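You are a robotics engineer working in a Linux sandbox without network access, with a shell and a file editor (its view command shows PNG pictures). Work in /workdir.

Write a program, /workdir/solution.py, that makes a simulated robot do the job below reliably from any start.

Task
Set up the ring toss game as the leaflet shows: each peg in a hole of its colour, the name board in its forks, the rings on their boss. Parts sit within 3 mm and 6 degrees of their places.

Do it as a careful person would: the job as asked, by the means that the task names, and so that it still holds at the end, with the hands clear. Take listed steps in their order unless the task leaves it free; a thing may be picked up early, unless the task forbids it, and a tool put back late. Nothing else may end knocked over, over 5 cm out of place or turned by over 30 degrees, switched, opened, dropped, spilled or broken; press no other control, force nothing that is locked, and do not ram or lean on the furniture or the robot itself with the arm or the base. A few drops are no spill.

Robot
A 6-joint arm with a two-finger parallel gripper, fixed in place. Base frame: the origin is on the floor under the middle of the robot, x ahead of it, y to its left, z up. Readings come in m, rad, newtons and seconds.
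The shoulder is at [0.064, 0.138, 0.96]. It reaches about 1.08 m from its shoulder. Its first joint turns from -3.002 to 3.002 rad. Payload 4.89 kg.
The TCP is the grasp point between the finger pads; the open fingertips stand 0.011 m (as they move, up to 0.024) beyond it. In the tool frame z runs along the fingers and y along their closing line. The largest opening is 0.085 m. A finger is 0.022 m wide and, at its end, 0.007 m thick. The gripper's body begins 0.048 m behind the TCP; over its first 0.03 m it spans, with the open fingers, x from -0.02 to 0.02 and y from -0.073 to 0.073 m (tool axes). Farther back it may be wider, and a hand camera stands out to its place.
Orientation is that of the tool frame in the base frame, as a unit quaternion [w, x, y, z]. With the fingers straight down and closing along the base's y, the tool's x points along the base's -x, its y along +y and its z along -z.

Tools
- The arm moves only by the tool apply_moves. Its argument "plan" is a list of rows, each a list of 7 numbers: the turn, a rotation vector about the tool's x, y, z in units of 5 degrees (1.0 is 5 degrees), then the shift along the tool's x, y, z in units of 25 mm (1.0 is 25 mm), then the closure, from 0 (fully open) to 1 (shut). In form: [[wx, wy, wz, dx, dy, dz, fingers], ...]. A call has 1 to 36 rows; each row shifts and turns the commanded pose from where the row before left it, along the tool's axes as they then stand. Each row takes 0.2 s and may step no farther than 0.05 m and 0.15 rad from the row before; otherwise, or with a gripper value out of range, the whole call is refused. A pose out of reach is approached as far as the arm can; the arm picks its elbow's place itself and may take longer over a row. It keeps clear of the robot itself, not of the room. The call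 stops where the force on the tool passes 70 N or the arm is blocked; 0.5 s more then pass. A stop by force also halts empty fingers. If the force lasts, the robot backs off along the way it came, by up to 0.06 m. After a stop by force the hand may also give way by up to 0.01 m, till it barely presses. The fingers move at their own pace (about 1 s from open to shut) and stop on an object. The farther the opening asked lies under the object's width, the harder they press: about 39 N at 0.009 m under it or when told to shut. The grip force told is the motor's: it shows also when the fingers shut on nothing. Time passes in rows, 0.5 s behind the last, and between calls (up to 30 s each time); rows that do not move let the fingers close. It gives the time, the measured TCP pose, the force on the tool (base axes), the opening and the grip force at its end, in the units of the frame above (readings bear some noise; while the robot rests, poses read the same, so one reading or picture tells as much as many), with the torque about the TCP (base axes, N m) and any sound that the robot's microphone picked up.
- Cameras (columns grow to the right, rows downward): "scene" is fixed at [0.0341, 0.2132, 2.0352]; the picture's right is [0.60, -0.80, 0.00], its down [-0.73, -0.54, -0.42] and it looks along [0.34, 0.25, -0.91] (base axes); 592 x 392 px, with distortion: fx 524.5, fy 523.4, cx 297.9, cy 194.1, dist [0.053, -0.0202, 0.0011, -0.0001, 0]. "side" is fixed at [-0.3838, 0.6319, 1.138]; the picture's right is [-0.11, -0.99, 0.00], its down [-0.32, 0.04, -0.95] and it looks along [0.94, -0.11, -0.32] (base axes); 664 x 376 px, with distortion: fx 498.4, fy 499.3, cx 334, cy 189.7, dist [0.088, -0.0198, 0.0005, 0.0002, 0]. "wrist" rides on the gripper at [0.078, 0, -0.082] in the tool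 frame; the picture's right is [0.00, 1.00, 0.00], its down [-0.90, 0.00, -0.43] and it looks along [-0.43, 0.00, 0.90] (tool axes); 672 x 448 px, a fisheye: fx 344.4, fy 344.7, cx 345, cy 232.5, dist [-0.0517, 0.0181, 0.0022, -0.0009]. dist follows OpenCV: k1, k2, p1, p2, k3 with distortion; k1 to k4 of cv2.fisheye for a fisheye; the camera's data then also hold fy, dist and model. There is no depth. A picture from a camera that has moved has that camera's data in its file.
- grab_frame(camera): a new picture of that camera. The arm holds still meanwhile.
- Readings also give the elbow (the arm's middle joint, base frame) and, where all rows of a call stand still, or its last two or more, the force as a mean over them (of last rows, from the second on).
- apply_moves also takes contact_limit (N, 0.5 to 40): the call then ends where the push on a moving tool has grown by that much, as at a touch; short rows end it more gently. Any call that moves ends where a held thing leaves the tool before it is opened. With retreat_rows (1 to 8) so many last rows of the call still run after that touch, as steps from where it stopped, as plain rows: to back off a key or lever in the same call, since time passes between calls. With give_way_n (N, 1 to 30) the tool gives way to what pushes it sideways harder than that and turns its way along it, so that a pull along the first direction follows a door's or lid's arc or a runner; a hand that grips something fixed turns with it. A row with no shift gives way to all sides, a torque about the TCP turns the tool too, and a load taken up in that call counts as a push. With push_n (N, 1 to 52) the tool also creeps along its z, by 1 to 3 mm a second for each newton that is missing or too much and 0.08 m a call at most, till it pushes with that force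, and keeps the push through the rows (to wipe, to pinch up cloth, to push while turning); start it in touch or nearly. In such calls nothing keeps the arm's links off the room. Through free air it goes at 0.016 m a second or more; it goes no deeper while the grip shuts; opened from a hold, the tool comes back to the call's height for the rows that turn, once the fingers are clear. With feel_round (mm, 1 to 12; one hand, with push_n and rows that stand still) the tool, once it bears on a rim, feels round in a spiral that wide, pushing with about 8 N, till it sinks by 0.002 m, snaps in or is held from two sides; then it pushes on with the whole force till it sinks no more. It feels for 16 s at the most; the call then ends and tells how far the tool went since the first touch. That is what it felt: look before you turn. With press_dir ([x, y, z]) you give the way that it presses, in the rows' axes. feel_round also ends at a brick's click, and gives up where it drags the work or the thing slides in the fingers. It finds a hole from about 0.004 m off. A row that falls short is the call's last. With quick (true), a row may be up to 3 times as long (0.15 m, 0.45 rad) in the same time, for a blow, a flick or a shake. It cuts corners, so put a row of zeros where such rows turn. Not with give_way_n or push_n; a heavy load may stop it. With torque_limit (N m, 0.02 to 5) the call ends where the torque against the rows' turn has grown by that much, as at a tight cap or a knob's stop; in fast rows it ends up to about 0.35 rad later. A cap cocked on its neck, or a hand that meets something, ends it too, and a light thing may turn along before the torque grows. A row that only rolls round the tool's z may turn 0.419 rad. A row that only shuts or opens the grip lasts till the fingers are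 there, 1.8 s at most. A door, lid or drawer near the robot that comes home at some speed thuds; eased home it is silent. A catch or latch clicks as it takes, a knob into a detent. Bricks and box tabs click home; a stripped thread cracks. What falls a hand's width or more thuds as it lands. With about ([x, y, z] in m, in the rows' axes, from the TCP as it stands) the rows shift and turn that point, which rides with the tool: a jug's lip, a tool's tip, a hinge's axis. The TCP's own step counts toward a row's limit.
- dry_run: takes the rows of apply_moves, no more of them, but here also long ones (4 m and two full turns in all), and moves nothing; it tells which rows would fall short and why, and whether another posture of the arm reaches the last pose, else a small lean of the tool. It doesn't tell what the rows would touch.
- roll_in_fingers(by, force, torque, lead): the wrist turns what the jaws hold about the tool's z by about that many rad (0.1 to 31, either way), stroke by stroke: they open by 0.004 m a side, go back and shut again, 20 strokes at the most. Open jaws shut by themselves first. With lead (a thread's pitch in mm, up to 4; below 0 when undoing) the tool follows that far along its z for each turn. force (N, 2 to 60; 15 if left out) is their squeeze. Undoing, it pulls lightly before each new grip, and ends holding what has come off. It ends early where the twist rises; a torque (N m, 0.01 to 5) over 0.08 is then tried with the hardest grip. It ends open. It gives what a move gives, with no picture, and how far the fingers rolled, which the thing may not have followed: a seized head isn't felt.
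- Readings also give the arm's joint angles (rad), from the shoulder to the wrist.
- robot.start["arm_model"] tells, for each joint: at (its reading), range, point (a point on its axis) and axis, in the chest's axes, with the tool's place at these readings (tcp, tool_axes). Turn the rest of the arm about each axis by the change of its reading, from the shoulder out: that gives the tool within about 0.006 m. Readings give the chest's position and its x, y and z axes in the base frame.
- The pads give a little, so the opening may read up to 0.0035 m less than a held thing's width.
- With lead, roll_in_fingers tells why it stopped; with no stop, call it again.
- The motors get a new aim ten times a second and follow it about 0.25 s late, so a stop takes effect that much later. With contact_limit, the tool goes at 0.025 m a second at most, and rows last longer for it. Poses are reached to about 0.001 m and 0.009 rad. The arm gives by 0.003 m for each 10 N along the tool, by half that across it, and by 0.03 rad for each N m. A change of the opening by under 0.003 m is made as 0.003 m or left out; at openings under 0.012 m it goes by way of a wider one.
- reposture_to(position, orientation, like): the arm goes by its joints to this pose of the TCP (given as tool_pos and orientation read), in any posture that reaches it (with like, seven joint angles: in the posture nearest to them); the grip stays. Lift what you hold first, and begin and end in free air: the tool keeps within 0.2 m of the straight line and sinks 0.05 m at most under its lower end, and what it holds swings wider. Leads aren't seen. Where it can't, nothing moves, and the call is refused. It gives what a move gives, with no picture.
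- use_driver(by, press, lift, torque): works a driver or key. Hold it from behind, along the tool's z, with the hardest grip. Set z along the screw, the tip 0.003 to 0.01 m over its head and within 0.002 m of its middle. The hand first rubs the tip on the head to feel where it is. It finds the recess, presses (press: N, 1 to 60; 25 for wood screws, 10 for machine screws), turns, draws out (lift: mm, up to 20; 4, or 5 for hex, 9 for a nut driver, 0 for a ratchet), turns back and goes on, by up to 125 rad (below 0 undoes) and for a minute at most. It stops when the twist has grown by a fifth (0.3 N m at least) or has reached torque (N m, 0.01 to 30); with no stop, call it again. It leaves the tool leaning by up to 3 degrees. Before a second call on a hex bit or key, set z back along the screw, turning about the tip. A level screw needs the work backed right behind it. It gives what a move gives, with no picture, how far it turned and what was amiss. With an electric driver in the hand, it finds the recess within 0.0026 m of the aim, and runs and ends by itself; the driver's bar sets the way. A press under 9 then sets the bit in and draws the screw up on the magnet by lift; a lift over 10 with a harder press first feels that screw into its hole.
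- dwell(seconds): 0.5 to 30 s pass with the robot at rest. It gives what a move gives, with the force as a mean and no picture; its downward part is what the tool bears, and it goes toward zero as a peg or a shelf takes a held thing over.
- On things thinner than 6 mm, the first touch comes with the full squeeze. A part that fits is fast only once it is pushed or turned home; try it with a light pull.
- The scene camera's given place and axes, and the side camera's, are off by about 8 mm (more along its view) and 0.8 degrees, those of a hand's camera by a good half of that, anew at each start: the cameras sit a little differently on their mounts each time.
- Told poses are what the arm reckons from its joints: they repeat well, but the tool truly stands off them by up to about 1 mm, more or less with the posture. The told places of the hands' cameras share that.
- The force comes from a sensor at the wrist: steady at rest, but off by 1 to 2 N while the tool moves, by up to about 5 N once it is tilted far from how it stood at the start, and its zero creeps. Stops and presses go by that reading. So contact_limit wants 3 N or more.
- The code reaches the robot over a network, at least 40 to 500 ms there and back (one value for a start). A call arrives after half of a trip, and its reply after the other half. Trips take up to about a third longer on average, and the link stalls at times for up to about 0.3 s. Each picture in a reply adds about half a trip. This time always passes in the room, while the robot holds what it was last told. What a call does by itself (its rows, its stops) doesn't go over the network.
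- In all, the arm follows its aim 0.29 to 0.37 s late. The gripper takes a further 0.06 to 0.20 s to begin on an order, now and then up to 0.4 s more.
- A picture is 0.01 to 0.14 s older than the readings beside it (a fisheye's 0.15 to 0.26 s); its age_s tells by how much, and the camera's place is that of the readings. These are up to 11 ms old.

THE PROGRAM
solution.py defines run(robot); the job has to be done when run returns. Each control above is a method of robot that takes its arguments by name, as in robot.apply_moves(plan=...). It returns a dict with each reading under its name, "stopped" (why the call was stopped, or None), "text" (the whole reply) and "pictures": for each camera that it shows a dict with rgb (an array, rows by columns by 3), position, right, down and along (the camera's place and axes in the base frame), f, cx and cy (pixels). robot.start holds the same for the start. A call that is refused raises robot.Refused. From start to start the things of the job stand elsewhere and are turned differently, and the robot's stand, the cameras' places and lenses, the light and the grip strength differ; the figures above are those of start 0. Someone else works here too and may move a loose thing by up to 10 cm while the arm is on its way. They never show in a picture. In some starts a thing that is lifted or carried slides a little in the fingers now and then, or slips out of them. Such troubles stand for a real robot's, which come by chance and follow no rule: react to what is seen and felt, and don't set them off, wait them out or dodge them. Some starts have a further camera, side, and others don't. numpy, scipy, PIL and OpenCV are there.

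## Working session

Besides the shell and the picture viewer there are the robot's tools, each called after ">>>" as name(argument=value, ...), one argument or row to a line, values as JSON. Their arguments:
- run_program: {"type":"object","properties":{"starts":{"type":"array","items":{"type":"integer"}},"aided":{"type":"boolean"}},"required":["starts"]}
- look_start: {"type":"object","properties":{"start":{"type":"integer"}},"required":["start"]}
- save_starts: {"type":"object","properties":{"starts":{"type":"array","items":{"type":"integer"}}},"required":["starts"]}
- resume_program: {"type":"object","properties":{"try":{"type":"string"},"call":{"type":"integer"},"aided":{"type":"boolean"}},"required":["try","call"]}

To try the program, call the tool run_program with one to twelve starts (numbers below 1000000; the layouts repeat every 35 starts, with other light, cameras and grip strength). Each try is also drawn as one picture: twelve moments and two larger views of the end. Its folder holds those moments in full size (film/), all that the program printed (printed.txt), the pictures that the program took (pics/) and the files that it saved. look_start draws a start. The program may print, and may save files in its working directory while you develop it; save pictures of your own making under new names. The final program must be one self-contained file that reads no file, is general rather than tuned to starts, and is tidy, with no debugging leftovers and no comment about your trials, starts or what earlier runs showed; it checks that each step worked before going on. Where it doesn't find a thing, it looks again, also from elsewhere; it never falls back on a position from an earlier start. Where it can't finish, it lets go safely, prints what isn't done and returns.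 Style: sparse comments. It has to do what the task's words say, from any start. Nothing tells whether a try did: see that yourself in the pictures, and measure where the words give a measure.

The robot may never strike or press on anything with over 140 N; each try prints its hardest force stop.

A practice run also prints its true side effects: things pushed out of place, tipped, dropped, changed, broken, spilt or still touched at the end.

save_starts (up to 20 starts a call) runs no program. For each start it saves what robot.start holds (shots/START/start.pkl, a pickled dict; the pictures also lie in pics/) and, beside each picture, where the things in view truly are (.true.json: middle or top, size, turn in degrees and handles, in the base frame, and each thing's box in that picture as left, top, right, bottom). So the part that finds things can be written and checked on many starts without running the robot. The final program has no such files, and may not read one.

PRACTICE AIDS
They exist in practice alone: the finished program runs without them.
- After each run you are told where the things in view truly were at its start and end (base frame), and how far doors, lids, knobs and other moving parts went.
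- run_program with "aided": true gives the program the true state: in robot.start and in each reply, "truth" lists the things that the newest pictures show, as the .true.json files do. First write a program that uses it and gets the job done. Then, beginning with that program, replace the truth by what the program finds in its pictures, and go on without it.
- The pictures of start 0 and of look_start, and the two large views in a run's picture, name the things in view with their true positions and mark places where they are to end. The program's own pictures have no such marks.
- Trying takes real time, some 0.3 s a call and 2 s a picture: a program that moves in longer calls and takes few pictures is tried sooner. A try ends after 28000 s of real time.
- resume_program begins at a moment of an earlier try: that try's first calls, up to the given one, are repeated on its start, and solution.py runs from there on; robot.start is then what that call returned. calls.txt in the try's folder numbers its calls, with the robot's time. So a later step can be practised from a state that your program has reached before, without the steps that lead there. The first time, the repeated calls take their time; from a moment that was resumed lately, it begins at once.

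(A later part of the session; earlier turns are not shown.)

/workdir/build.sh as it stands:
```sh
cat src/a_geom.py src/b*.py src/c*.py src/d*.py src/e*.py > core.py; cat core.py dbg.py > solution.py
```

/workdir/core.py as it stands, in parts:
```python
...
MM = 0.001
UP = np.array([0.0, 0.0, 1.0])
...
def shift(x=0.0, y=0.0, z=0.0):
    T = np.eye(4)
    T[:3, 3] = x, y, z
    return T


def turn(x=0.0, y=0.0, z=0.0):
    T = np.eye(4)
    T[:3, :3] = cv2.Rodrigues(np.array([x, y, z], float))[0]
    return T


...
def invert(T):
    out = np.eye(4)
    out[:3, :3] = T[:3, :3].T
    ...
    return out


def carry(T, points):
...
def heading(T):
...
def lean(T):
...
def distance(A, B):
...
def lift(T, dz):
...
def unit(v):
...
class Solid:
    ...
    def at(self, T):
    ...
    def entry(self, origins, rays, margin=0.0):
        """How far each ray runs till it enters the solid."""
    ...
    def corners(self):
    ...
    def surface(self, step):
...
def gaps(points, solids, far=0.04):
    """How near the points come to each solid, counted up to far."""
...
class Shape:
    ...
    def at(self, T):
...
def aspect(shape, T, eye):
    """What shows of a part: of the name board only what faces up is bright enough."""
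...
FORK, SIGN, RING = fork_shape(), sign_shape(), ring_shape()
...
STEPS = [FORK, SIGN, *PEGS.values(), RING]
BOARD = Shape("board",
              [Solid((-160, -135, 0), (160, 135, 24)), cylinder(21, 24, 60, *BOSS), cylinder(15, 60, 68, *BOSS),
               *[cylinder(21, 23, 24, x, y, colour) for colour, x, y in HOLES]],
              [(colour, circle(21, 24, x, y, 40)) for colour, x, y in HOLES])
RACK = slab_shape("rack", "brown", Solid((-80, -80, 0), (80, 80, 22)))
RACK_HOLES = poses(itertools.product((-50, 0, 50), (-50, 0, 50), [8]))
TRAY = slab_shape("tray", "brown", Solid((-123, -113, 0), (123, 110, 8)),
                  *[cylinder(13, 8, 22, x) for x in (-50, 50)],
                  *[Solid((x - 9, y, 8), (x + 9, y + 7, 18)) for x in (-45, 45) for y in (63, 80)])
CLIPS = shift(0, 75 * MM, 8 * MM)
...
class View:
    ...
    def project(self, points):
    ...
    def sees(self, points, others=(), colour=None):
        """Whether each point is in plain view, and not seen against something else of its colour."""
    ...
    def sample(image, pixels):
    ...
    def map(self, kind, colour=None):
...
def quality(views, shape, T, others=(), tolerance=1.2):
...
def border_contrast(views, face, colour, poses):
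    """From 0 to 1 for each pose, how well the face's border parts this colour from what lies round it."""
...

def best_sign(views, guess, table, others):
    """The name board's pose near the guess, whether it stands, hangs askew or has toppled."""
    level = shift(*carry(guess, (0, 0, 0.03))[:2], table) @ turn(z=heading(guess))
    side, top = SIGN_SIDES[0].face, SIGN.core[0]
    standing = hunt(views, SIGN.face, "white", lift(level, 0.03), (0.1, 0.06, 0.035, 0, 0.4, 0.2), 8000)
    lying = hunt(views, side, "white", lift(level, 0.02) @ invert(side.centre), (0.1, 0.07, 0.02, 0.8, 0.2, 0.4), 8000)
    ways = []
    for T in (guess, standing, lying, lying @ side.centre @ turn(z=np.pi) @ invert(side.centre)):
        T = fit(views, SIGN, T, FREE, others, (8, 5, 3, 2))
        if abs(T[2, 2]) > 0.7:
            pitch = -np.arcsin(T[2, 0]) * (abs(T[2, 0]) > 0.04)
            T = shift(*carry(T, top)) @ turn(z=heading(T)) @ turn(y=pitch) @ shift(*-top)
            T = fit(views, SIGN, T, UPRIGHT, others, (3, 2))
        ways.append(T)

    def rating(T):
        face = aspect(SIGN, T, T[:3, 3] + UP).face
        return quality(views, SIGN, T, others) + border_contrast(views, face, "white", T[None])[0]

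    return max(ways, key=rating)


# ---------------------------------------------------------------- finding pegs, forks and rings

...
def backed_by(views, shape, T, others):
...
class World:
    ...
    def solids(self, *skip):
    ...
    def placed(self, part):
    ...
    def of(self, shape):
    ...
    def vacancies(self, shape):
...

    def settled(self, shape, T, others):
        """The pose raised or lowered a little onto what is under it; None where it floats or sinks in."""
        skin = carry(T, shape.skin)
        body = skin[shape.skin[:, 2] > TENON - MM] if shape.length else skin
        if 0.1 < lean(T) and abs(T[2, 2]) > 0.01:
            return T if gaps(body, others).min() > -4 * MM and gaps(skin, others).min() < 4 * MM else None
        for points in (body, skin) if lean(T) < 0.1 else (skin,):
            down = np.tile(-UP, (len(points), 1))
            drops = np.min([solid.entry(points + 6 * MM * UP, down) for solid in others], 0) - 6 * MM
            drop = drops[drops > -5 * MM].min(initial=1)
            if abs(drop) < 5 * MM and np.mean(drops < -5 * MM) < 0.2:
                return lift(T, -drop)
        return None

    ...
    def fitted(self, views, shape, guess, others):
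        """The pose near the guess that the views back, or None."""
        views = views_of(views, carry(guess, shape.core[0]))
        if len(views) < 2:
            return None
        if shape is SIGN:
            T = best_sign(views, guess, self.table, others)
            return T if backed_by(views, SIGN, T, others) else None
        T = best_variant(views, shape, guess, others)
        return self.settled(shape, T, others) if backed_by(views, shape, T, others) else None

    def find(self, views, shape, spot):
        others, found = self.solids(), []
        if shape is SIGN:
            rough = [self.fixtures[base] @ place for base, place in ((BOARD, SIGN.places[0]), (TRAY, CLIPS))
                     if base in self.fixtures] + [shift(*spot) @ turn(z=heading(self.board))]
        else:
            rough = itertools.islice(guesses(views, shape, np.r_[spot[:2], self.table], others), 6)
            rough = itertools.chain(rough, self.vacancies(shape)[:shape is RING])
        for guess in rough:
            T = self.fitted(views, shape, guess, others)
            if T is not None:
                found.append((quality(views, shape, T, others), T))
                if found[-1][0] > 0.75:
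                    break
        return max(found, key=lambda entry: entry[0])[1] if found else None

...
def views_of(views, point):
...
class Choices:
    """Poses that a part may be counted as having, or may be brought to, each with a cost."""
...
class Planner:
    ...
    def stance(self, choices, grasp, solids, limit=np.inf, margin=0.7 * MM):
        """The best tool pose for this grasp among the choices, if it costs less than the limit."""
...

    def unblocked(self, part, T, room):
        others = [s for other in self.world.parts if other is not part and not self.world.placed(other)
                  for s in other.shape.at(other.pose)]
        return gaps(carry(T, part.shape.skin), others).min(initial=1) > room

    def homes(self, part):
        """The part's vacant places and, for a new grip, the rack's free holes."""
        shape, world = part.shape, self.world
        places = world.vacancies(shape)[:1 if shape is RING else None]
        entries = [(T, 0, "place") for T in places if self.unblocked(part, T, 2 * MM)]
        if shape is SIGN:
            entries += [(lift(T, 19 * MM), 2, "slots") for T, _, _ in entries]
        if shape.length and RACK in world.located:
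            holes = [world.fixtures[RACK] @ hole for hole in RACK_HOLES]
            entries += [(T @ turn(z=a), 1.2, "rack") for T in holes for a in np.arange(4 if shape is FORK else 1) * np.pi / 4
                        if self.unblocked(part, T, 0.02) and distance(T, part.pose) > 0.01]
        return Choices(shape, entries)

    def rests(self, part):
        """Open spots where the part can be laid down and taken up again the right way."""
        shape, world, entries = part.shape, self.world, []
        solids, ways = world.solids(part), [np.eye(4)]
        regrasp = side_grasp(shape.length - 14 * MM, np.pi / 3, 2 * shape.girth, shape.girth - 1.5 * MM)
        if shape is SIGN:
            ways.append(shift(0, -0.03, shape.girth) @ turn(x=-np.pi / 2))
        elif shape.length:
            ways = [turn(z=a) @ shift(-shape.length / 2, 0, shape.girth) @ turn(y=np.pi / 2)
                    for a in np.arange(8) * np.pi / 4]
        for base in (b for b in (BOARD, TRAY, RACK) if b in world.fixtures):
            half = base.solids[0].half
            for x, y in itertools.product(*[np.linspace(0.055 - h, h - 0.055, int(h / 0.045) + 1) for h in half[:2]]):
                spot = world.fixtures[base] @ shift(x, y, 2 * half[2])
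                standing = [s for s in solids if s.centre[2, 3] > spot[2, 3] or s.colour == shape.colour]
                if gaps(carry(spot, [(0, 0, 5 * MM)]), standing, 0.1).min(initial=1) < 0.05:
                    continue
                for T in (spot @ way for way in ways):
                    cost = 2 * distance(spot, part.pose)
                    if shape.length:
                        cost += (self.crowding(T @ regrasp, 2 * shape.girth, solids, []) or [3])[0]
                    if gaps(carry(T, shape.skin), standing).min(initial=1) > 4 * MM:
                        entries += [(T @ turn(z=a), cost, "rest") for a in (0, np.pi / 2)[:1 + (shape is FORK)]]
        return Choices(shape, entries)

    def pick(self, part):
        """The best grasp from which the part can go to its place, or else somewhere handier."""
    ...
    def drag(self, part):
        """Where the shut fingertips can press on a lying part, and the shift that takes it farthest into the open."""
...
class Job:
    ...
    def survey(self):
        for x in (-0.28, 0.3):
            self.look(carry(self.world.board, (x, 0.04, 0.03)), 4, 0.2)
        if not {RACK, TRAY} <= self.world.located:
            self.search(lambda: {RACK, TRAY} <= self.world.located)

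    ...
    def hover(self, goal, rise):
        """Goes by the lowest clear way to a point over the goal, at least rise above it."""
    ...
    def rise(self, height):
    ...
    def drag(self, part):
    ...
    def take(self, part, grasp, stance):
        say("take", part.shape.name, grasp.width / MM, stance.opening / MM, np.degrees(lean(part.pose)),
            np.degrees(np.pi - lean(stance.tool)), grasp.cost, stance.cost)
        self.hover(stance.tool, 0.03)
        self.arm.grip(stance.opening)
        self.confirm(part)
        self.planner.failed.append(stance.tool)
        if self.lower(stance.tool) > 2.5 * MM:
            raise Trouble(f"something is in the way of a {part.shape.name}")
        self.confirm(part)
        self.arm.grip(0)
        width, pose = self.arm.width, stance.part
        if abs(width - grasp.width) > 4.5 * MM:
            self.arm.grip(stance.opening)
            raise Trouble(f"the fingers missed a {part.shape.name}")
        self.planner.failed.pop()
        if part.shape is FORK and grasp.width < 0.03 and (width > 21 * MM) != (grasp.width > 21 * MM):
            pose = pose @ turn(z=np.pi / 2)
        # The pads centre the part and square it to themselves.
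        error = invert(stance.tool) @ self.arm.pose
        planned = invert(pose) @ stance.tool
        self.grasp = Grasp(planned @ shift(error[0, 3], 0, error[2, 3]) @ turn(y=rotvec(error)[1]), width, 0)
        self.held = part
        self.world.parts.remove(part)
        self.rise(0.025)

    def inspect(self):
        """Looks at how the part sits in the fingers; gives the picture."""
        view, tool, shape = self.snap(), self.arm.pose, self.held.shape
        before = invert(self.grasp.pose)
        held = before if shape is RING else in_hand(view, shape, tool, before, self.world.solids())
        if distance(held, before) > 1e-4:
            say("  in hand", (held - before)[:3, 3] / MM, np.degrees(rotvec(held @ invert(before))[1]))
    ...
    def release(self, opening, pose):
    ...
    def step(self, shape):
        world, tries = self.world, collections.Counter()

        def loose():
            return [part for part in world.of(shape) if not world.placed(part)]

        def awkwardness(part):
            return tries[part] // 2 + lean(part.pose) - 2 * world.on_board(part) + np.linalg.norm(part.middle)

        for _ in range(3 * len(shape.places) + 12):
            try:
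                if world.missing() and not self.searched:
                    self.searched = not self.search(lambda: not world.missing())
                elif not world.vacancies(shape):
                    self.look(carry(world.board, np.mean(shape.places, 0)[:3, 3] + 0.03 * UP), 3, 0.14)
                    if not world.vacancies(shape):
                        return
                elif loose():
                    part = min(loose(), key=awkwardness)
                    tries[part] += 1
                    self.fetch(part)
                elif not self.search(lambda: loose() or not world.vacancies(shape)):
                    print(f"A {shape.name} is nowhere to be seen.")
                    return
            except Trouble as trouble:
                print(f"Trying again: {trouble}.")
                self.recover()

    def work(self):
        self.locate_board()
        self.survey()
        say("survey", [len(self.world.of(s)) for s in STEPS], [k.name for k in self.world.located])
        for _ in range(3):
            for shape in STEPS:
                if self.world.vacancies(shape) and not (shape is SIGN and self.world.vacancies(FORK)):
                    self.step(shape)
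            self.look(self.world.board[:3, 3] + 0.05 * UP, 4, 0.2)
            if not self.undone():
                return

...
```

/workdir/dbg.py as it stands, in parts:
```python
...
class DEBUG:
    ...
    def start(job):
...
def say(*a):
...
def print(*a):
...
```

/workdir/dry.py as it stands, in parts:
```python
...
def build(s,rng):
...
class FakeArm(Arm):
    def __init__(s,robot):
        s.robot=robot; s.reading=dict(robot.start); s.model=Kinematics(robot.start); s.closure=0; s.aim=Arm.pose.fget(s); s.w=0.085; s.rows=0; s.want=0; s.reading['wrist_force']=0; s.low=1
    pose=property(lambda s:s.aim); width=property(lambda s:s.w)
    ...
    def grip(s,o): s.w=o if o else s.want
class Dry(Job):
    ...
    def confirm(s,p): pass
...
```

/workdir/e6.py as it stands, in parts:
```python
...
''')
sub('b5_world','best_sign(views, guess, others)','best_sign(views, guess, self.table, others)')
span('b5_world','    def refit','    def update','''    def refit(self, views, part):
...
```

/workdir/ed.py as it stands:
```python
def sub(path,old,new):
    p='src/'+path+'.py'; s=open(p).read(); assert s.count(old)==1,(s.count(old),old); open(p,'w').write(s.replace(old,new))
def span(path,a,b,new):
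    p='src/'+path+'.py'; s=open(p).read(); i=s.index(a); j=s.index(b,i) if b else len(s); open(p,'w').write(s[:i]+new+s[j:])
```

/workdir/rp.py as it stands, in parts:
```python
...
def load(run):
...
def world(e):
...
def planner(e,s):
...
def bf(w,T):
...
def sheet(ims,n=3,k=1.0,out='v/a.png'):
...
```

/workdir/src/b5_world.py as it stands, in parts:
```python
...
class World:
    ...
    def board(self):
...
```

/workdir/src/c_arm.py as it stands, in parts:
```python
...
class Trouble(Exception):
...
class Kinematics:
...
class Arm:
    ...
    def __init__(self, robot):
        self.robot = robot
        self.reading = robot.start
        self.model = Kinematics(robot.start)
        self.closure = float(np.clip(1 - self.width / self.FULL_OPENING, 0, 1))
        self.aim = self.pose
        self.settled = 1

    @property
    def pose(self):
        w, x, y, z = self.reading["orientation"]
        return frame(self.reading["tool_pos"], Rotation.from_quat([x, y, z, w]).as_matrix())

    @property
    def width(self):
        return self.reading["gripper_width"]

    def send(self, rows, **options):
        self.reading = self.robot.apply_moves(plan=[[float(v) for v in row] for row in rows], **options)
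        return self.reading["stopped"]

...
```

```bash
cd /workdir && export OMP_NUM_THREADS=1 && cat > e11.py <<'E'
from ed import *
sub('b4_find','''def best_sign(views, guess, table, others):''','''def print_share(views, T, others):
    """How much of the name board's face shows the red of its lettering, in the view that shows most."""
    shares = [0.0]
    for view in views:
        side = np.sign(carry(invert(T), view.eye)[1])
        points = carry(T, np.array(list(itertools.product(range(-60, 61, 3), [4 * side], range(15, 54, 3)))) * MM)
        seen = view.sees(points, others)
        if seen.sum() > 100 and side * unit(view.eye - points.mean(0)) @ T[:3, 1] > 0.15:
            shares.append(view.sample(view.map("paint", "red"), view.project(points[seen])).mean())
    return max(shares)


def best_sign(views, guess, table, others):''')
E
python e11.py; sh build.sh; cat > t42.py <<'E'
from rp import *
import time
def groups(L):
    g=[]
    for i,e in enumerate(L):
        key=e['parts'] and [(n,T.tobytes()) for n,T in e['parts']]
        if i<7 or e['held']: continue
        if g and g[-1][-1]==i-1 and key==last and len(g[-1])<4: g[-1].append(i)
        else: g.append([i])
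        last=key
    return [x for x in g if len(x)>1]
if __name__=='__main__':
  for d in sorted(glob.glob('runs/01[2-8]*/log.pkl'))[int(sys.argv[1])::2]:
    L,s=load(d.split('/')[1]+'/../'+d.split('/')[1]) if 0 else (pickle.load(open(d,'rb')),0)
    G=groups(L); G=G[:2]+G[2::5]
    for idx in G:
        w=world(L[min(idx[-1]+1,len(L)-1)]); w.parts=[p for p in w.parts if p.shape is not SIGN]
        V=[view(L[i]) for i in idx]; oth=w.solids()
        spot=np.mean([v.eye+v.pose[:3,2]*0.25 for v in V],0); spot[2]=w.table+0.03
        t=[x for i in idx for x in L[i]['truth'] or [] if x['name']=='name board']
        rough=[w.fixtures[b]@p for b,p in ((BOARD,SIGN.places[0]),(TRAY,CLIPS)) if b in w.fixtures]+[shift(*spot)@turn(z=heading(w.board))]
        for k,g in enumerate(rough):
            VV=views_of(V,carry(g,SIGN.core[0]))
            if len(VV)<2: continue
            T=best_sign(VV,g,w.table,oth)
            if not backed_by(VV,SIGN,T,oth): continue
            err=np.linalg.norm(carry(T,(0,0,.03))-t[-1]['centre'])*1000 if t else 999
            print(d[5:16],idx[0],len(VV),k,'err %.0f'%err,'tilt %.0f'%np.degrees(lean(T)),'q %.2f'%quality(VV,SIGN,T,oth),'bc %.2f'%border_contrast(VV,aspect(SIGN,T,T[:3,3]+UP).face,'white',T[None])[0],'red',[round(float(print_share([v],T,oth)),2) for v in VV],flush=True)
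E
(timeout 560 python t42.py 0 > o1.txt 2>&1 &  timeout 560 python t42.py 1 > o2.txt 2>&1; wait); wc -l o1.txt o2.txt; cat o1.txt o2.txt | awk '$6>12' | cut -c1-120; echo; cat o1.txt o2.txt | awk '$6<=12' | python -c "
import sys,re
R=[(max(eval(l.split('red')[1])),l.strip()) for l in sys.stdin if 'red' in l]
R.sort(); print(len(R)); [print(l) for _,l in R[:14]]; print(R[-1])"
```

```text
   92 o1.txt
   84 o2.txt
  176 total
012_start0/ 15 2 2 err 32 tilt 0 q 0.93 bc 0.42 red [0.06, 0.0]
013_start20 7 2 0 err 370 tilt 89 q 0.69 bc 0.41 red [0.0, 0.0]
013_start27 7 2 0 err 383 tilt 65 q 0.65 bc 0.28 red [0.0, 0.0]
014_start10 7 2 0 err 369 tilt 90 q 0.48 bc 0.28 red [0.0, 0.0]
014_start20 86 4 2 err 156 tilt 78 q 0.87 bc 0.28 red [0.0, 0.0, 0.0, 0.0]
016_start17 15 4 2 err 262 tilt 88 q 0.52 bc 0.28 red [0.0, 0.0, 0.0, 0.0]
017_start17 15 4 0 err 348 tilt 0 q 0.88 bc 0.19 red [0.0, 0.0, 0.0, 0.0]
017_start17 15 4 2 err 262 tilt 84 q 0.58 bc 0.29 red [0.0, 0.0, 0.0, 0.0]
017_start31 72 2 1 err 58 tilt 83 q 0.47 bc 0.23 red [0.01, 0.12]
013_start15 7 2 0 err 371 tilt 68 q 0.85 bc 0.33 red [0.0, 0.0]
013_start22 85 4 2 err 147 tilt 89 q 0.74 bc 0.24 red [0.0, 0.0, 0.0, 0.0]
014_start13 7 3 0 err 382 tilt 90 q 0.90 bc 0.38 red [0.0, 0.0, 0.0]
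014_start8/ 7 2 0 err 370 tilt 90 q 0.82 bc 0.46 red [0.0, 0.0]
017_start5/ 11 4 2 err 72 tilt 0 q 0.74 bc 0.29 red [0.0, 0.03, 0.04, 0.0]
018_start31 7 2 0 err 350 tilt 99 q 0.69 bc 0.16 red [0.0, 0.0]
018_start31 125 4 0 err 264 tilt 76 q 0.59 bc 0.24 red [0.0, 0.0, 0.0, 0.0]

160
012_start1/ 36 2 0 err 1 tilt 0 q 0.72 bc 0.58 red [0.0, 0.0]
013_start15 111 3 0 err 1 tilt 0 q 0.81 bc 0.54 red [0.0, 0.0, 0.0]
013_start20 103 2 0 err 2 tilt 0 q 0.93 bc 0.50 red [0.0, 0.0]
013_start20 123 2 0 err 0 tilt 0 q 0.93 bc 0.50 red [0.0, 0.0]
013_start20 143 2 0 err 0 tilt 0 q 0.94 bc 0.50 red [0.0, 0.0]
013_start20 15 2 1 err 3 tilt 0 q 0.94 bc 0.55 red [0.0, 0.0]
013_start27 15 2 1 err 1 tilt 0 q 0.92 bc 0.65 red [0.0, 0.0]
013_start27 43 3 0 err 0 tilt 0 q 0.93 bc 0.64 red [0.0, 0.0, 0.0]
013_start27 43 3 2 err 0 tilt 0 q 0.93 bc 0.64 red [0.0, 0.0, 0.0]
013_start34 121 2 0 err 3 tilt 0 q 0.85 bc 0.62 red [0.0, 0.0]
013_start34 68 2 0 err 1 tilt 0 q 0.95 bc 0.59 red [0.0, 0.0]
016_start21 48 3 0 err 1 tilt 21 q 0.92 bc 0.55 red [0.0, 0.0, 0.0]
016_start21 48 3 2 err 1 tilt 21 q 0.92 bc 0.55 red [0.0, 0.0, 0.0]
017_start17 48 2 1 err 1 tilt 0 q 0.90 bc 0.54 red [0.0, 0.0]
(0.17, '017_start31 50 3 2 err 1 tilt 64 q 0.86 bc 0.52 red [0.17, 0.11, 0.1]')
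```

```bash
cd /workdir && cat o1.txt o2.txt | awk '$6<=12' | python -c "
import sys,re
R=[(float(l.split()[11]),max(eval(l.split('red')[1])),int(l.split()[7]),l.strip()) for l in sys.stdin if 'red' in l]
print('upright, lowest bc'); [print(r[3]) for r in sorted(r for r in R if r[2]<40)[:16]]
print('lying'); [print(r[3]) for r in sorted(r for r in R if r[2]>=40)]
import numpy as np; print(np.percentile([r[1] for r in R if r[2]<40],[10,20,30,40,50,70]))"; tail -qn1 o1.txt o2.txt
```

```text
upright, lowest bc
013_start27 87 3 0 err 1 tilt 0 q 0.82 bc 0.41 red [0.07, 0.03, 0.0]
013_start20 123 4 2 err 0 tilt 0 q 0.93 bc 0.48 red [0.0, 0.09, 0.07, 0.0]
013_start20 103 4 2 err 0 tilt 0 q 0.92 bc 0.49 red [0.0, 0.09, 0.08, 0.0]
013_start20 143 4 2 err 0 tilt 0 q 0.94 bc 0.49 red [0.0, 0.09, 0.07, 0.0]
013_start20 103 2 0 err 2 tilt 0 q 0.93 bc 0.50 red [0.0, 0.0]
013_start20 123 2 0 err 0 tilt 0 q 0.93 bc 0.50 red [0.0, 0.0]
013_start20 143 2 0 err 0 tilt 0 q 0.94 bc 0.50 red [0.0, 0.0]
013_start15 111 3 0 err 1 tilt 0 q 0.81 bc 0.54 red [0.0, 0.0, 0.0]
017_start17 48 2 1 err 1 tilt 0 q 0.90 bc 0.54 red [0.0, 0.0]
017_start5/ 15 2 1 err 3 tilt 0 q 0.94 bc 0.54 red [0.0, 0.0]
016_start18 15 2 1 err 1 tilt 0 q 0.95 bc 0.54 red [0.05, 0.0]
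016_start18 15 2 2 err 1 tilt 0 q 0.94 bc 0.54 red [0.05, 0.0]
013_start20 15 2 1 err 3 tilt 0 q 0.94 bc 0.55 red [0.0, 0.0]
016_start21 48 3 0 err 1 tilt 21 q 0.92 bc 0.55 red [0.0, 0.0, 0.0]
016_start21 48 3 2 err 1 tilt 21 q 0.92 bc 0.55 red [0.0, 0.0, 0.0]
016_start17 50 3 2 err 1 tilt 0 q 0.95 bc 0.55 red [0.01, 0.0, 0.03]
lying
017_start31 72 3 2 err 1 tilt 72 q 0.74 bc 0.44 red [0.14, 0.16, 0.13]
017_start31 50 3 2 err 1 tilt 64 q 0.86 bc 0.52 red [0.17, 0.11, 0.1]
017_start18 44 4 1 err 1 tilt 103 q 0.94 bc 0.55 red [0.05, 0.07, 0.08, 0.04]
017_start18 44 4 2 err 1 tilt 103 q 0.94 bc 0.55 red [0.05, 0.07, 0.08, 0.04]
017_start25 47 2 1 err 4 tilt 112 q 0.65 bc 0.57 red [0.01, 0.01]
017_start25 47 2 2 err 4 tilt 112 q 0.66 bc 0.57 red [0.01, 0.01]
[0.    0.03  0.03  0.042 0.05  0.07 ]
018_start25 47 3 2 err 1 tilt 0 q 0.92 bc 0.63 red [0.0, 0.0, 0.0]
018_start31 125 4 0 err 264 tilt 76 q 0.59 bc 0.24 red [0.0, 0.0, 0.0, 0.0]
```

```bash
cd /workdir && export OMP_NUM_THREADS=1 && cat > e12.py <<'E'
from ed import *
sub('b4_find','''            shares.append(view.sample(view.map("paint", "red"), view.project(points[seen])).mean())
    return max(shares)

''','''            rgb = view.sample(view.rgb, view.project(points[seen]))
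            shares.append(np.mean(rgb @ (1, -2, 1) > 0.07 * rgb.sum(1) + 5))
    return max(shares)


def sign_contrast(views, T):
    return border_contrast(views, aspect(SIGN, T, T[:3, 3] + UP).face, "white", T[None])[0]

''')
span('b4_find','''
    def rating(T):
        face = aspect''','# ---------------------------------------------------------------- finding pegs','''    return max(ways, key=lambda T: quality(views, SIGN, T, others) + sign_contrast(views, T))


''')
sub('b5_world','''            return T if backed_by(views, SIGN, T, others) else None
''','''            least = 0.35 if print_share(views, T, others) > 0.04 else 0.45 if lean(T) < 0.8 else np.inf
            return T if sign_contrast(views, T) > least and backed_by(views, SIGN, T, others) else None
''')
sub('b5_world','''                found.append((quality(views, shape, T, others), T))
                if found[-1][0] > 0.75:
''','''                found.append((sign_contrast(views, T) if shape is SIGN else quality(views, shape, T, others), T))
                if found[-1][0] > 0.75:
''')
E
python e12.py; sh build.sh; sed -i 's/G=G\[:2\]+G\[2::5\]/G=G[:2]+G[3::4]/' t42.py
(timeout 570 python t42.py 0 > o1.txt 2>&1 &  timeout 570 python t42.py 1 > o2.txt 2>&1; wait); wc -l o1.txt o2.txt; cat o1.txt o2.txt | awk '$6>12' | cut -c1-120;  cat o1.txt o2.txt | awk '$6<=12' | python -c "
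import sys,re
R=[(float(l.split()[11]),max(eval(l.split('red')[1])),int(l.split()[7]),l.strip()) for l in sys.stdin if 'red' in l]
print('upright, lowest bc'); [print(r[3]) for r in sorted(r for r in R if r[2]<40)[:8]]
print('lying'); [print(r[3]) for r in sorted(r for r in R if r[2]>=40)]
import numpy as np; print(np.percentile([r[1] for r in R if r[2]<40],[10,20,30,40,50,70]))"
```

```text
  111 o1.txt
   77 o2.txt
  188 total
013_start20 7 2 0 err 370 tilt 89 q 0.69 bc 0.41 red [0.0, 0.0]
013_start20 75 4 2 err 206 tilt 0 q 0.90 bc 0.44 red [0.0, 0.0, 0.0, 0.0]
013_start27 7 2 0 err 383 tilt 65 q 0.65 bc 0.28 red [0.0, 0.0]
014_start10 7 2 0 err 369 tilt 90 q 0.48 bc 0.28 red [0.0, 0.0]
014_start14 114 4 2 err 226 tilt 92 q 0.51 bc 0.25 red [0.12, 0.1, 0.0, 0.06]
014_start20 76 3 2 err 178 tilt 86 q 0.61 bc 0.30 red [0.0, 0.0, 0.0]
014_start4/ 96 3 2 err 121 tilt 88 q 0.72 bc 0.17 red [0.0, 0.0, 0.0]
016_start21 42 2 2 err 15 tilt 10 q 0.59 bc 0.45 red [0.0, 0.0]
017_start17 19 4 0 err 348 tilt 0 q 0.87 bc 0.21 red [0.0, 0.0, 0.0, 0.0]
013_start15 7 2 0 err 371 tilt 68 q 0.85 bc 0.33 red [0.0, 0.0]
014_start13 7 3 0 err 382 tilt 90 q 0.90 bc 0.38 red [0.0, 0.0, 0.0]
014_start8/ 7 2 0 err 370 tilt 90 q 0.82 bc 0.46 red [0.0, 0.0]
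014_start8/ 114 4 2 err 227 tilt 89 q 0.86 bc 0.26 red [0.0, 0.0, 0.0, 0.0]
016_start25 43 4 0 err 243 tilt 125 q 0.90 bc 0.29 red [0.04, 0.0, 0.04, 0.05]
016_start5/ 43 4 2 err 45 tilt 3 q 0.55 bc 0.43 red [0.0, 0.0, 0.0, 0.0]
017_start29 45 2 2 err 116 tilt 66 q 0.90 bc 0.36 red [0.0, 0.0]
017_start5/ 11 4 2 err 72 tilt 0 q 0.74 bc 0.29 red [0.0, 0.14, 0.1, 0.0]
018_start31 7 2 0 err 350 tilt 99 q 0.69 bc 0.16 red [0.0, 0.0]
018_start31 155 4 2 err 255 tilt 91 q 0.51 bc 0.28 red [0.0, 0.0, 0.0, 0.0]
upright, lowest bc
016_start29 45 2 0 err 4 tilt 18 q 0.81 bc 0.42 red [0.14, 0.0]
016_start21 42 2 0 err 6 tilt 0 q 0.88 bc 0.45 red [0.0, 0.0]
013_start27 20 2 1 err 6 tilt 0 q 0.91 bc 0.45 red [0.33, 0.29]
018_start25 43 2 2 err 3 tilt 21 q 0.90 bc 0.46 red [0.0, 0.0]
013_start20 123 4 2 err 0 tilt 0 q 0.93 bc 0.48 red [0.0, 0.26, 0.25, 0.0]
017_start18 41 2 1 err 2 tilt 0 q 0.90 bc 0.49 red [0.0, 0.0]
013_start20 107 4 2 err 0 tilt 0 q 0.93 bc 0.49 red [0.0, 0.26, 0.22, 0.0]
013_start20 107 2 0 err 0 tilt 0 q 0.93 bc 0.50 red [0.0, 0.0]
lying
017_start31 46 3 2 err 9 tilt 74 q 0.51 bc 0.45 red [0.23, 0.21, 0.29]
016_start31 45 3 1 err 2 tilt 102 q 0.75 bc 0.45 red [0.29, 0.21, 0.29]
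017_start31 64 3 2 err 1 tilt 64 q 0.86 bc 0.47 red [0.27, 0.37, 0.31]
017_start31 64 3 1 err 3 tilt 65 q 0.73 bc 0.49 red [0.28, 0.16, 0.33]
017_start25 43 4 1 err 0 tilt 119 q 0.71 bc 0.50 red [0.27, 0.25, 0.28, 0.26]
017_start25 43 3 2 err 0 tilt 119 q 0.73 bc 0.51 red [0.28, 0.28, 0.26]
016_start5/ 43 4 1 err 4 tilt 112 q 0.64 bc 0.53 red [0.2, 0.02, 0.03, 0.26]
[0.12 0.17 0.2  0.21 0.23 0.27]
```

```bash
cd /workdir && export OMP_NUM_THREADS=1 && cat > e13.py <<'E'
from ed import *
sub('b5_world','''            least = 0.35 if print_share(views, T, others) > 0.04 else 0.45 if lean(T) < 0.8 else np.inf
''','''            expected = distance(T, guess) < 0.04 and lean(T) < 0.8
            least = 0.36 if print_share(views, T, others) > 0.12 else 0.42 if expected else np.inf
''')
sub('e_job','for x in (-0.28, 0.3):\n            self.look','for x in (0.3, -0.28):\n            self.look')
E
python e13.py; sh build.sh; cat > t43.py <<'E'
from t42 import *
for d in sorted(glob.glob('runs/01[2-8]*/log.pkl'))[int(sys.argv[1])::2]:
    L=pickle.load(open(d,'rb'))
    G=groups(L); G=G[:2]+G[4::4]
    for idx in G:
        w=world(L[min(idx[-1]+1,len(L)-1)]); w.parts=[p for p in w.parts if p.shape is not SIGN]
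        V=[view(L[i]) for i in idx]; oth=w.solids()
        spot=np.mean([v.eye+v.pose[:3,2]*0.25 for v in V],0); spot[2]=w.table+0.03
        t=[x for i in idx for x in L[i]['truth'] or [] if x['name']=='name board']
        T=w.find(V,SIGN,spot)
        c=np.array(t[-1]['centre']) if t else np.zeros(3)
        if T is None: print(d[5:16],idx[0],len(V),'none','MISSED' if np.linalg.norm((c-spot)[:2])<0.12 else '',flush=True)
        else:
            err=np.linalg.norm(carry(T,(0,0,.03))-c)*1000
            print(d[5:16],idx[0],len(V),'err %.0f'%err,'BAD' if err>5 else '',flush=True)
E
(timeout 570 python t43.py 0 > o1.txt 2>&1 &  timeout 570 python t43.py 1 > o2.txt 2>&1; wait); wc -l o1.txt o2.txt; grep -c err o1.txt o2.txt; grep -h "BAD\|MISSED\|Error" o1.txt o2.txt; tail -qn1 o1.txt o2.txt
```

```text
 112 o1.txt
 116 o2.txt
 228 total
o1.txt:58
o2.txt:41
014_start14 118 3 none MISSED
016_start21 48 3 none MISSED
013_start22 118 3 none MISSED
014_start8/ 118 3 none MISSED
018_start25 47 3 err 1 
018_start31 159 2 none 
```

```bash
cd /workdir && export OMP_NUM_THREADS=1 && sh build.sh && cat > t44.py <<'E'
from t42 import *
L,s=load('016_start21'); idx=[48,49,50]
w=world(L[51]) if len(L)>51 else world(L[50]); w.parts=[p for p in w.parts if p.shape is not SIGN]
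V=[view(L[i]) for i in idx]; oth=w.solids(); g=w.board@SIGN.places[0]
T=best_sign(V,g,w.table,oth); print(bf(w,T),distance(T,g),sign_contrast(V,T),print_share(V,T,oth))
E
python t44.py; grep -n "expected = distance" -A3 src/b5_world.py; cut -c1-170 runs/018_start25/trace.txt | tail -14
```

```text
xyz [  6.9 113.   48.4] axis [-0.36  0.    0.93] 0.04191329880282626 0.5485259250820619 0.09073359073359073
120:            expected = distance(T, guess) < 0.04 and lean(T) < 0.8
121-            least = 0.36 if print_share(views, T, others) > 0.12 else 0.42 if expected else np.inf
122-            return T if sign_contrast(views, T) > least and backed_by(views, SIGN, T, others) else None
123-        T = best_variant(views, shape, guess, others)
186 #27   touch place -0.40
217 #32 take name board 8.0 24.0 0.00 0.00 0 0.17
227 #33   confirm 237 0.97
234 #34   confirm 232 0.98
239 #35 put place 0.13 0.11
244 #35 DROPPED at 0.69 [60.7 110.0 150.7]
244 #35 >> Trying again: a name board slipped out of the fingers.
260 #39 search [2 1 3 3 3 3]
283 #43 take name board 8.0 24.0 21.7 6.8 0 0.14
295 #44   confirm 271 0.98
301 #45   confirm 231 0.93
306 #46 put place 14.9 0.16
315 #47   touch place -1.42
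333 #50 >> real 350s cpu 38s pics 50
```

```bash
cd /workdir && python - <<'E'
from ed import *
sub('b5_world','distance(T, guess) < 0.04','distance(T, guess) < 0.06')
E
cat > solution.py <<'E'
import numpy as np
from scipy.spatial.transform import Rotation
def run(robot):
    r=robot.start
    def go(dz,c,n=4,**o):
        w,x,y,z=r0["orientation"]; R=Rotation.from_quat([x,y,z,w]).as_matrix(); d=R.T@np.array([0,0,dz])/n/0.025
        q=robot.apply_moves(plan=[[0,0,0,*map(float,d),c]]*n+[[0]*6+[c]]*2,**o)
        print(dz,c,{k:v for k,v in q.items() if 'force' in k or 'torque' in k or k in('tool_pos','stopped')}); return q
    r0=robot.dwell(seconds=0.5); print({k:v for k,v in r0.items() if k not in('pictures','truth')})
    c=1-0.036/0.0855
    go(0,c,1); go(0,c,1)
    robot.apply_moves(plan=[[0]*6+[1.0]]); go(0,1.0,1)
    q=go(0.025,1.0); print(q['text']); go(0,1.0,1); go(0,1.0,1)
    robot.grab_frame(camera='wrist')
    go(-0.025,1.0,7,contact_limit=4); robot.apply_moves(plan=[[0]*6+[c]]); go(0.03,c); go(0,c,1)
E
```

```text
(no output)
```

>>> resume_program(
  try="018_start31",
  call=153,
)

```text
start 31: the program ran to its end; ended at 443 s after 13 calls; force stops 0; side effects: none; picture: runs/019_start31/film.png
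truly, at the start (base frame, m): ring toss board middle [0.389, 0.599, 0.754], turned -48.0 degrees; yellow peg middle [0.254, 0.785, 0.768], turned -45.0 degrees; blue peg middle [0.29, 0.82, 0.775], turned -45.0 degrees; red peg middle [0.238, 0.691, 0.746], turned 53.0 degrees; red peg middle [0.282, 0.734, 0.744], turned 112.0 degrees; yellow peg middle [0.219, 0.82, 0.768], turned -45.0 degrees; blue peg middle [0.254, 0.856, 0.775], turned -45.0 degrees; blue peg middle [0.219, 0.891, 0.775], turned -45.0 degrees; red peg middle [0.184, 0.785, 0.76], turned 63.0 degrees; yellow peg middle [0.184, 0.856, 0.768], turned -45.0 degrees; green fork post middle [0.578, 0.487, 0.739], turned -168.0 degrees; green fork post middle [0.686, 0.375, 0.766], turned -45.0 degrees; name board middle [0.703, 0.463, 0.758], turned -45.0 degrees; orange ring middle [0.54, 0.417, 0.734], turned -45.0 degrees; orange ring middle [0.599, 0.359, 0.734], turned -45.0 degrees; orange ring middle [0.658, 0.3, 0.734], turned -45.0 degrees
truly, at the end (base frame, m): ring toss board middle [0.389, 0.599, 0.754], turned -48.0 degrees; yellow peg middle [0.247, 0.781, 0.768], turned -47.0 degrees; blue peg middle [0.283, 0.815, 0.775], turned -47.0 degrees; red peg middle [0.203, 0.686, 0.728], turned -40.0 degrees; red peg middle [0.28, 0.752, 0.728], turned 129.0 degrees; yellow peg middle [0.212, 0.817, 0.768], turned -47.0 degrees; blue peg middle [0.249, 0.852, 0.775], turned -44.0 degrees; blue peg middle [0.215, 0.889, 0.775], turned -45.0 degrees; red peg middle [0.176, 0.784, 0.76], turned 61.0 degrees; yellow peg middle [0.177, 0.853, 0.768], turned -45.0 degrees; green fork post middle [0.141, 0.82, 0.766], turned 133.0 degrees; green fork post middle [0.21, 0.747, 0.766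], turned -13.0 degrees; name board middle [0.703, 0.463, 0.758], turned -45.0 degrees; orange ring middle [0.54, 0.417, 0.734], turned -45.0 degrees; orange ring middle [0.599, 0.359, 0.734], turned -45.0 degrees; orange ring middle [0.658, 0.3, 0.734], turned -45.0 degrees
01], 'chest position': [-0.0, 0.0, 0.9601], 'chest axes': [[1.0, 0.0, 0.0], [0.0, 1.0, 0.0], [0.0, 0.0, 1.0]]}
0 0.5789473684210527 {'stopped': None, 'tool_pos': [0.137, 0.8072, 0.7857], 'wrist_force': [-3.4, 0.8, 0.0], 'mean force': [-3.47, 0.77, -0.08], 'wrist_torque': [-0.1, -0.34, -0.24], 'finger_force': 0.2}
0 0.5789473684210527 {'stopped': None, 'tool_pos': [0.137, 0.8072, 0.7857], 'wrist_force': [-3.6, 0.5, -0.1], 'mean force': [-3.48, 0.77, -0.08], 'wrist_torque': [-0.06, -0.36, -0.23], 'finger_force': 0.1}
0 1.0 {'stopped': None, 'tool_pos': [0.137, 0.8072, 0.7857], 'wrist_force': [-3.5, 0.8, 0.2], 'mean force': [-3.57, 0.77, 0.01], 'wrist_torque': [-0.12, -0.32, -0.25], 'finger_force': 40.5}
0.025 1.0 {'stopped': None, 'tool_pos': [0.1367, 0.8076, 0.8103], 'wrist_force': [-2.8, 1.2, -6.0], 'mean force': [-3.12, 1.14, -5.77], 'wrist_torque': [-0.11, 0.03, -0.25], 'finger_force': 40.6}
time_s: 431.5
tool_pos: [0.1367, 0.8076, 0.8103]
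orientation: [-0.145, 0.857, 0.35, 0.35]
wrist_force: [-2.8, 1.2, -6.0]
mean force: [-3.12, 1.14, -5.77]
wrist_torque: [-0.11, 0.03, -0.25]
gripper_width: 0.02
finger_force: 40.6
joint angles: [1.438, 0.923, 0.0, 1.497, 3.082, 2.014, -2.634]
elbow: [0.098, 0.3371, 1.2159]
joints allow a turn about the tool's z of: [5.585, -0.349]
chest position: [-0.0, 0.0001, 0.9601]
chest axes: [[1.0, 0.0, 0.0], [0.0, 1.0, -0.0001], [0.0, 0.0001, 1.0]]
0 1.0 {'stopped': None, 'tool_pos': [0.1368, 0.8078, 0.8098], 'wrist_force': [-2.8, 1.3, -5.2], 'mean force': [-2.88, 1.18, -5.28], 'wrist_torque': [-0.16, 0.06, -0.22], 'finger_force': 41.1}
0 1.0 {'stopped': None, 'tool_pos': [0.1368, 0.8078, 0.8099], 'wrist_force': [-3.0, 1.3, -4.9], 'mean force': [-2.92, 1.25, -5.06], 'wrist_torque': [-0.17, 0.04, -0.22], 'finger_force': 41.1}
-0.025 1.0 {'stopped': "stopped in row 4: the force on the tool changed by as much as was asked; the commanded pose now lies on the row's line, as far along as the tool got", 'tool_pos': [0.1366, 0.8073, 0.807], 'wrist_force': [-3.6, 1.0, -2.9], 'wrist_torque': [0.0, -0.26, -0.19], 'finger_force': 41.0}
0.03 0.5789473684210527 {'stopped': None, 'tool_pos': [0.1365, 0.8074, 0.8374], 'wrist_force': [-3.2, 0.8, -1.3], 'mean force': [-3.15, 1.01, -1.13], 'wrist_torque': [0.0, -0.4, -0.25], 'finger_force': 0.1}
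0 0.5789473684210527 {'stopped': None, 'tool_pos': [0.1366, 0.8074, 0.8374], 'wrist_force': [-3.1, 1.0, -1.2], 'mean force': [-3.13, 1.0, -1.23], 'wrist_torque': [-0.03, -0.39, -0.27], 'finger_force': 0.1}
```

```bash
cd /workdir && export OMP_NUM_THREADS=1 && cat > e14.py <<'E'
from ed import *
sub('c_arm','''    def send(self, rows, **options):''','''    @property
    def load(self):
        return -self.reading.get("mean force", self.reading["wrist_force"])[2]

    def send(self, rows, **options):''')
sub('e_job','''        self.hover(stance.tool, 0.03)
        self.arm.grip(stance.opening)
        self.confirm(part)
''','''        self.hover(stance.tool, 0.03)
        self.arm.grip(stance.opening)
        idle = self.arm.load
        self.confirm(part)
''')
sub('e_job','''        self.planner.failed.pop()
''','')
sub('e_job','''        self.world.parts.remove(part)
        self.rise(0.025)
''','''        self.world.parts.remove(part)
        self.rise(0.025)
        say("  load", self.arm.load - idle)
        if self.arm.load > idle + 3:
            self.rise(-0.025)
            self.release(stance.opening, pose)
            raise Trouble(f"a {part.shape.name} sticks where it stands")
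        self.planner.failed.pop()
''')
sub('b5_world','''    def settled(self, shape, T, others):''','''    def blockers(self, shape, T, room=2 * MM):
        """The loose parts that are in the way of a part of this shape at this pose."""
        skin = carry(T, shape.skin)
        return [part for part in self.parts if not self.placed(part) and gaps(skin, part.shape.at(part.pose)).min() < room]

    def settled(self, shape, T, others):''')
span('d_plan','    def unblocked(self, part, T, room):','    def rests(self, part):','''    def homes(self, part):
        """The part's vacant places and, for a new grip, the rack's free holes."""
        shape, world = part.shape, self.world
        entries = [(T, 0, "place") for T in world.due(shape) if set(world.blockers(shape, T)) <= {part}]
        if shape is SIGN:
            entries += [(lift(T, 19 * MM), 2, "slots") for T, _, _ in entries]
        if shape.length and RACK in world.located:
            holes = [world.fixtures[RACK] @ hole for hole in RACK_HOLES]
            holes = [T for T in holes if set(world.blockers(shape, T, 0.02)) <= {part} and distance(T, part.pose) > 0.01]
            entries += [(T @ turn(z=i * np.pi / 4), 1.2, "rack") for T in holes for i in range(4 if shape is FORK else 1)]
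        return Choices(shape, entries)

''')
sub('b5_world','''    def blockers(self, shape, T, room=2 * MM):''','''    def due(self, shape):
        """The vacant places that can be filled now."""
        if shape is SIGN and self.vacancies(FORK):
            return []
        return self.vacancies(shape)[:1 if shape is RING else None]

    def blockers(self, shape, T, room=2 * MM):''')
sub('e_job','''                    part = min(loose(), key=awkwardness)
''','''                    blockers = [part for T in world.due(shape) for part in world.blockers(shape, T) if tries[part] < 3]
                    part = min(blockers or loose(), key=awkwardness)
''')
sub('e_job','''                if self.world.vacancies(shape) and not (shape is SIGN and self.world.vacancies(FORK)):''','''                if self.world.due(shape):''')
sub('b5_world','self.vacancies(shape)[:shape is RING])','self.due(RING) if shape is RING else ())')
E
python e14.py && sh build.sh && sed -i "s/s.reading\['wrist_force'\]=0/s.reading['wrist_force']=[0,0,0]/" dry.py && (timeout 500 python dry.py 31 5 17 > d0.txt 2>&1 & timeout 500 python mc.py 7 300 > d1.txt 2>&1; wait); cat d0.txt d1.txt | cut -c1-260
```

```text
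31 21s rows 3088 [] for(t90) 45/45 | blu 15/15 | red(t44) 17/30 | red(t48) 3/45
5 14s rows 2921 [] 
17 24s rows 3214 [] red(t90) 15/75 rack
  no yellow peg xyz [-173.6   35.6    8. ] axis [-0.2  1.   0. ] ['DRAG', 'DRAG', 'DRAG', 'DRAG', 'DRAG', 'DRAG'] 122s
32 yellow peg xyz [-173.6   35.6    8. ] axis [-0.2  1.   0. ]  ['DRAG', 'DRAG', 'DRAG', 'DRAG', 'DRAG', 'DRAG'] 122s
  ok blue peg xyz [-321.6   16.3   30. ] axis [0.2 1.  0. ] ['DRAG', 'blu(t90) 15/15 rest', 'blu(t90) 45/45'] 55s
1 of 14
```

```bash
cd /workdir && export OMP_NUM_THREADS=1 && cat > mc2.py <<'E'
from dry import *
import copy
def cases(seed):
  rng=np.random.default_rng(seed)
  while True:
    s=rng.choice([5,11,14,16,32,12,28]); W=build(s,rng); k=rng.choice([0,0,2,2,2,3,4,5]); sh=STEPS[k]
    for q in STEPS[:k]:
        for p,pl in zip(W.of(q),q.places): p.pose=W.board@pl
    ps=W.of(sh); j=rng.integers(len(ps))
    for p,pl in zip(ps[:j],sh.places): p.pose=W.board@pl
    part=ps[j]; src=part.middle; dst=(W.board@sh.places[j])[:3,3]; oth=W.solids(part)
    for _ in range(200):
        c=src+(dst-src)*rng.random()+rng.normal(size=3)*0.03
        T=shift(*c[:2],1.0)@turn(z=rng.random()*6.28)@(turn(y=np.pi/2)@turn(z=rng.integers(2)*np.pi/2)@shift(z=-sh.length/2) if sh.length else np.eye(4))
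        sk=carry(T,sh.skin); d=np.min([o.entry(sk,np.tile(-UP,(len(sk),1))) for o in oth],0); T=lift(T,-d.min())
        if (d<d.min()+0.001).sum()>0.9*(sk[:,2]<sk[:,2].min()+0.001).sum() and T[2,3]<W.table+0.04: break
    if sh.length and rng.random()<0.5:
        d=np.cross(T[:3,2],UP)*rng.choice([-1,1])*0.002; up=[o for o in oth if o.centre[2,3]+o.half[2]>T[2,3]]
        for _ in range(30):
            U=shift(*d)@T
            if gaps(carry(U,sh.skin),up).min()<0 or gaps(carry(U,[[0,0,sh.length/2]]),oth).min()>sh.girth+0.002: break
            T=U
    part.pose=T
    yield s,W,part
if __name__=='__main__':
    out=[]; t0=time.time(); n=0
    for s,W,part in cases(int(sys.argv[1])):
        if time.time()-t0>float(sys.argv[2]): break
        P=Planner(Kinematics(tr.start(s)),W); n+=1
        if P.pick(part) is None:
            out.append((s,{k.name:v for k,v in W.fixtures.items()},[(p.shape.name,p.pose) for p in W.parts],W.parts.index(part)))
            print(s,part.shape.name,bf(W,part.pose@shift(z=part.shape.length/2)),flush=True)
            pickle.dump(out,open('hard%s.pkl'%sys.argv[1],'wb'))
    print(len(out),'of',n)
E
(timeout 570 python mc2.py 1 480 > d0.txt 2>&1 & timeout 570 python mc2.py 2 480 > d1.txt 2>&1; wait); cat d0.txt d1.txt | cut -c1-200
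```

```text
32 blue peg xyz [-102.2   91.6   32. ] axis [0.8 0.6 0. ]
14 blue peg xyz [-102.9   82.1   32. ] axis [-1.   0.2  0. ]
2 of 84
28 blue peg xyz [-262.8  107.9   30. ] axis [-1.  -0.1  0. ]
16 fork xyz [302.3  89.6  19. ] axis [-0.9 -0.5  0. ]
28 blue peg xyz [-191.2   93.2    8. ] axis [0.1 1.  0. ]
5 blue peg xyz [-99.7  91.6  32. ] axis [1.  0.1 0. ]
14 blue peg xyz [-309.7   62.9   30. ] axis [0.7 0.7 0. ]
16 blue peg xyz [-290.7   48.4   30. ] axis [-1.  -0.1  0. ]
28 blue peg xyz [-171.8   26.3    8. ] axis [ 0.1 -1.   0. ]
11 blue peg xyz [-298.9    6.2   30. ] axis [-1.   0.2  0. ]
32 red peg xyz [-156.3  167.3    8. ] axis [ 0.9 -0.4  0. ]
9 of 56
```

```bash
cd /workdir && export OMP_NUM_THREADS=1 && cat > t45.py <<'E'
from dry import *
C=pickle.load(open('hard1.pkl','rb'))+pickle.load(open('hard2.pkl','rb'))
ims=[]
def draw(W,part,trail):
    im=np.full((260,330,3),200,np.uint8); B=invert(W.board); c=carry(B,trail[0])[:2]
    def px(p): q=(carry(B,p)[...,:2]-c)*1000*1.0; return np.rint(np.stack([165+q[...,0],130-q[...,1]],-1)).astype(np.int32)
    col=dict(red=(0,0,255),blue=(255,0,0),yellow=(0,220,255),green=(0,160,0),orange=(0,130,255),white=(255,255,255))
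    for so in sorted(W.solids()[1:],key=lambda s:s.corners()[:,2].max()):
        h=so.corners()[:,2].max()-W.table
        if so.round and so.half[2]<0.001: continue
        cv2.fillConvexPoly(im,cv2.convexHull(px(so.surface(0.004 if so.round else 0.2))),col.get(so.colour,(int(150-h*1000),)*3))
    cv2.polylines(im,[px(np.array(trail))],False,(255,0,255),2); return im
for s,fix,parts,k in C[int(sys.argv[1])::2]:
    W=world(dict(fix=fix,parts=parts,loc=['rack','tray','leaflet'])); part=W.parts[k]; J=Dry(W,tr.start(s)); t=time.time(); trail=[part.middle]; res='no'
    try:
        for _ in range(3):
            tool,m=J.planner.drag(part); part.pose=shift(*m)@part.pose; trail.append(part.middle)
            if J.planner.pick(part): res='OK'; break
    except Trouble as e: res=str(e)
    print(s,part.shape.name,[(carry(invert(W.board),p)*1000).round()[:2].tolist() for p in trail],res,'%.0fs'%(time.time()-t),flush=True)
    ims.append(draw(W,part,trail))
sheet(ims,6,1,'v/h%s.png'%sys.argv[1])
E
(timeout 570 python t45.py 0 > d0.txt 2>&1 & timeout 570 python t45.py 1 > d1.txt 2>&1; wait); cat d0.txt d1.txt | cut -c1-200; python -c "
import cv2,numpy as np
cv2.imwrite('v/a.png',np.vstack([cv2.imread('v/h%d.png'%i) for i in (0,1)]))"
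```

```text
32 blue peg [[-97.0, 96.0], [-87.0, 61.0]] OK 28s
28 blue peg [[-270.0, 107.0], [-265.0, 126.0], [-261.0, 138.0]] OK 39s
28 blue peg [[-190.0, 100.0], [-183.0, 73.0], [-192.0, 18.0], [-189.0, 6.0]] OK 76s
14 blue peg [[-305.0, 68.0], [-313.0, 86.0], [-305.0, 95.0]] OK 42s
28 blue peg [[-171.0, 19.0], [-187.0, -26.0]] OK 3s
32 red peg [[-150.0, 164.0], [-196.0, 149.0]] OK 17s
14 blue peg [[-110.0, 84.0], [-119.0, 71.0], [-117.0, 59.0], [-111.0, 49.0]] OK 75s
16 fork [[296.0, 86.0], [327.0, 60.0]] OK 1s
5 blue peg [[-93.0, 92.0], [-108.0, 74.0]] OK 26s
16 blue peg [[-298.0, 48.0]] there is no room to grip a blue peg 1s
11 blue peg [[-306.0, 8.0], [-280.0, -11.0], [-268.0, -13.0]] OK 41s
```

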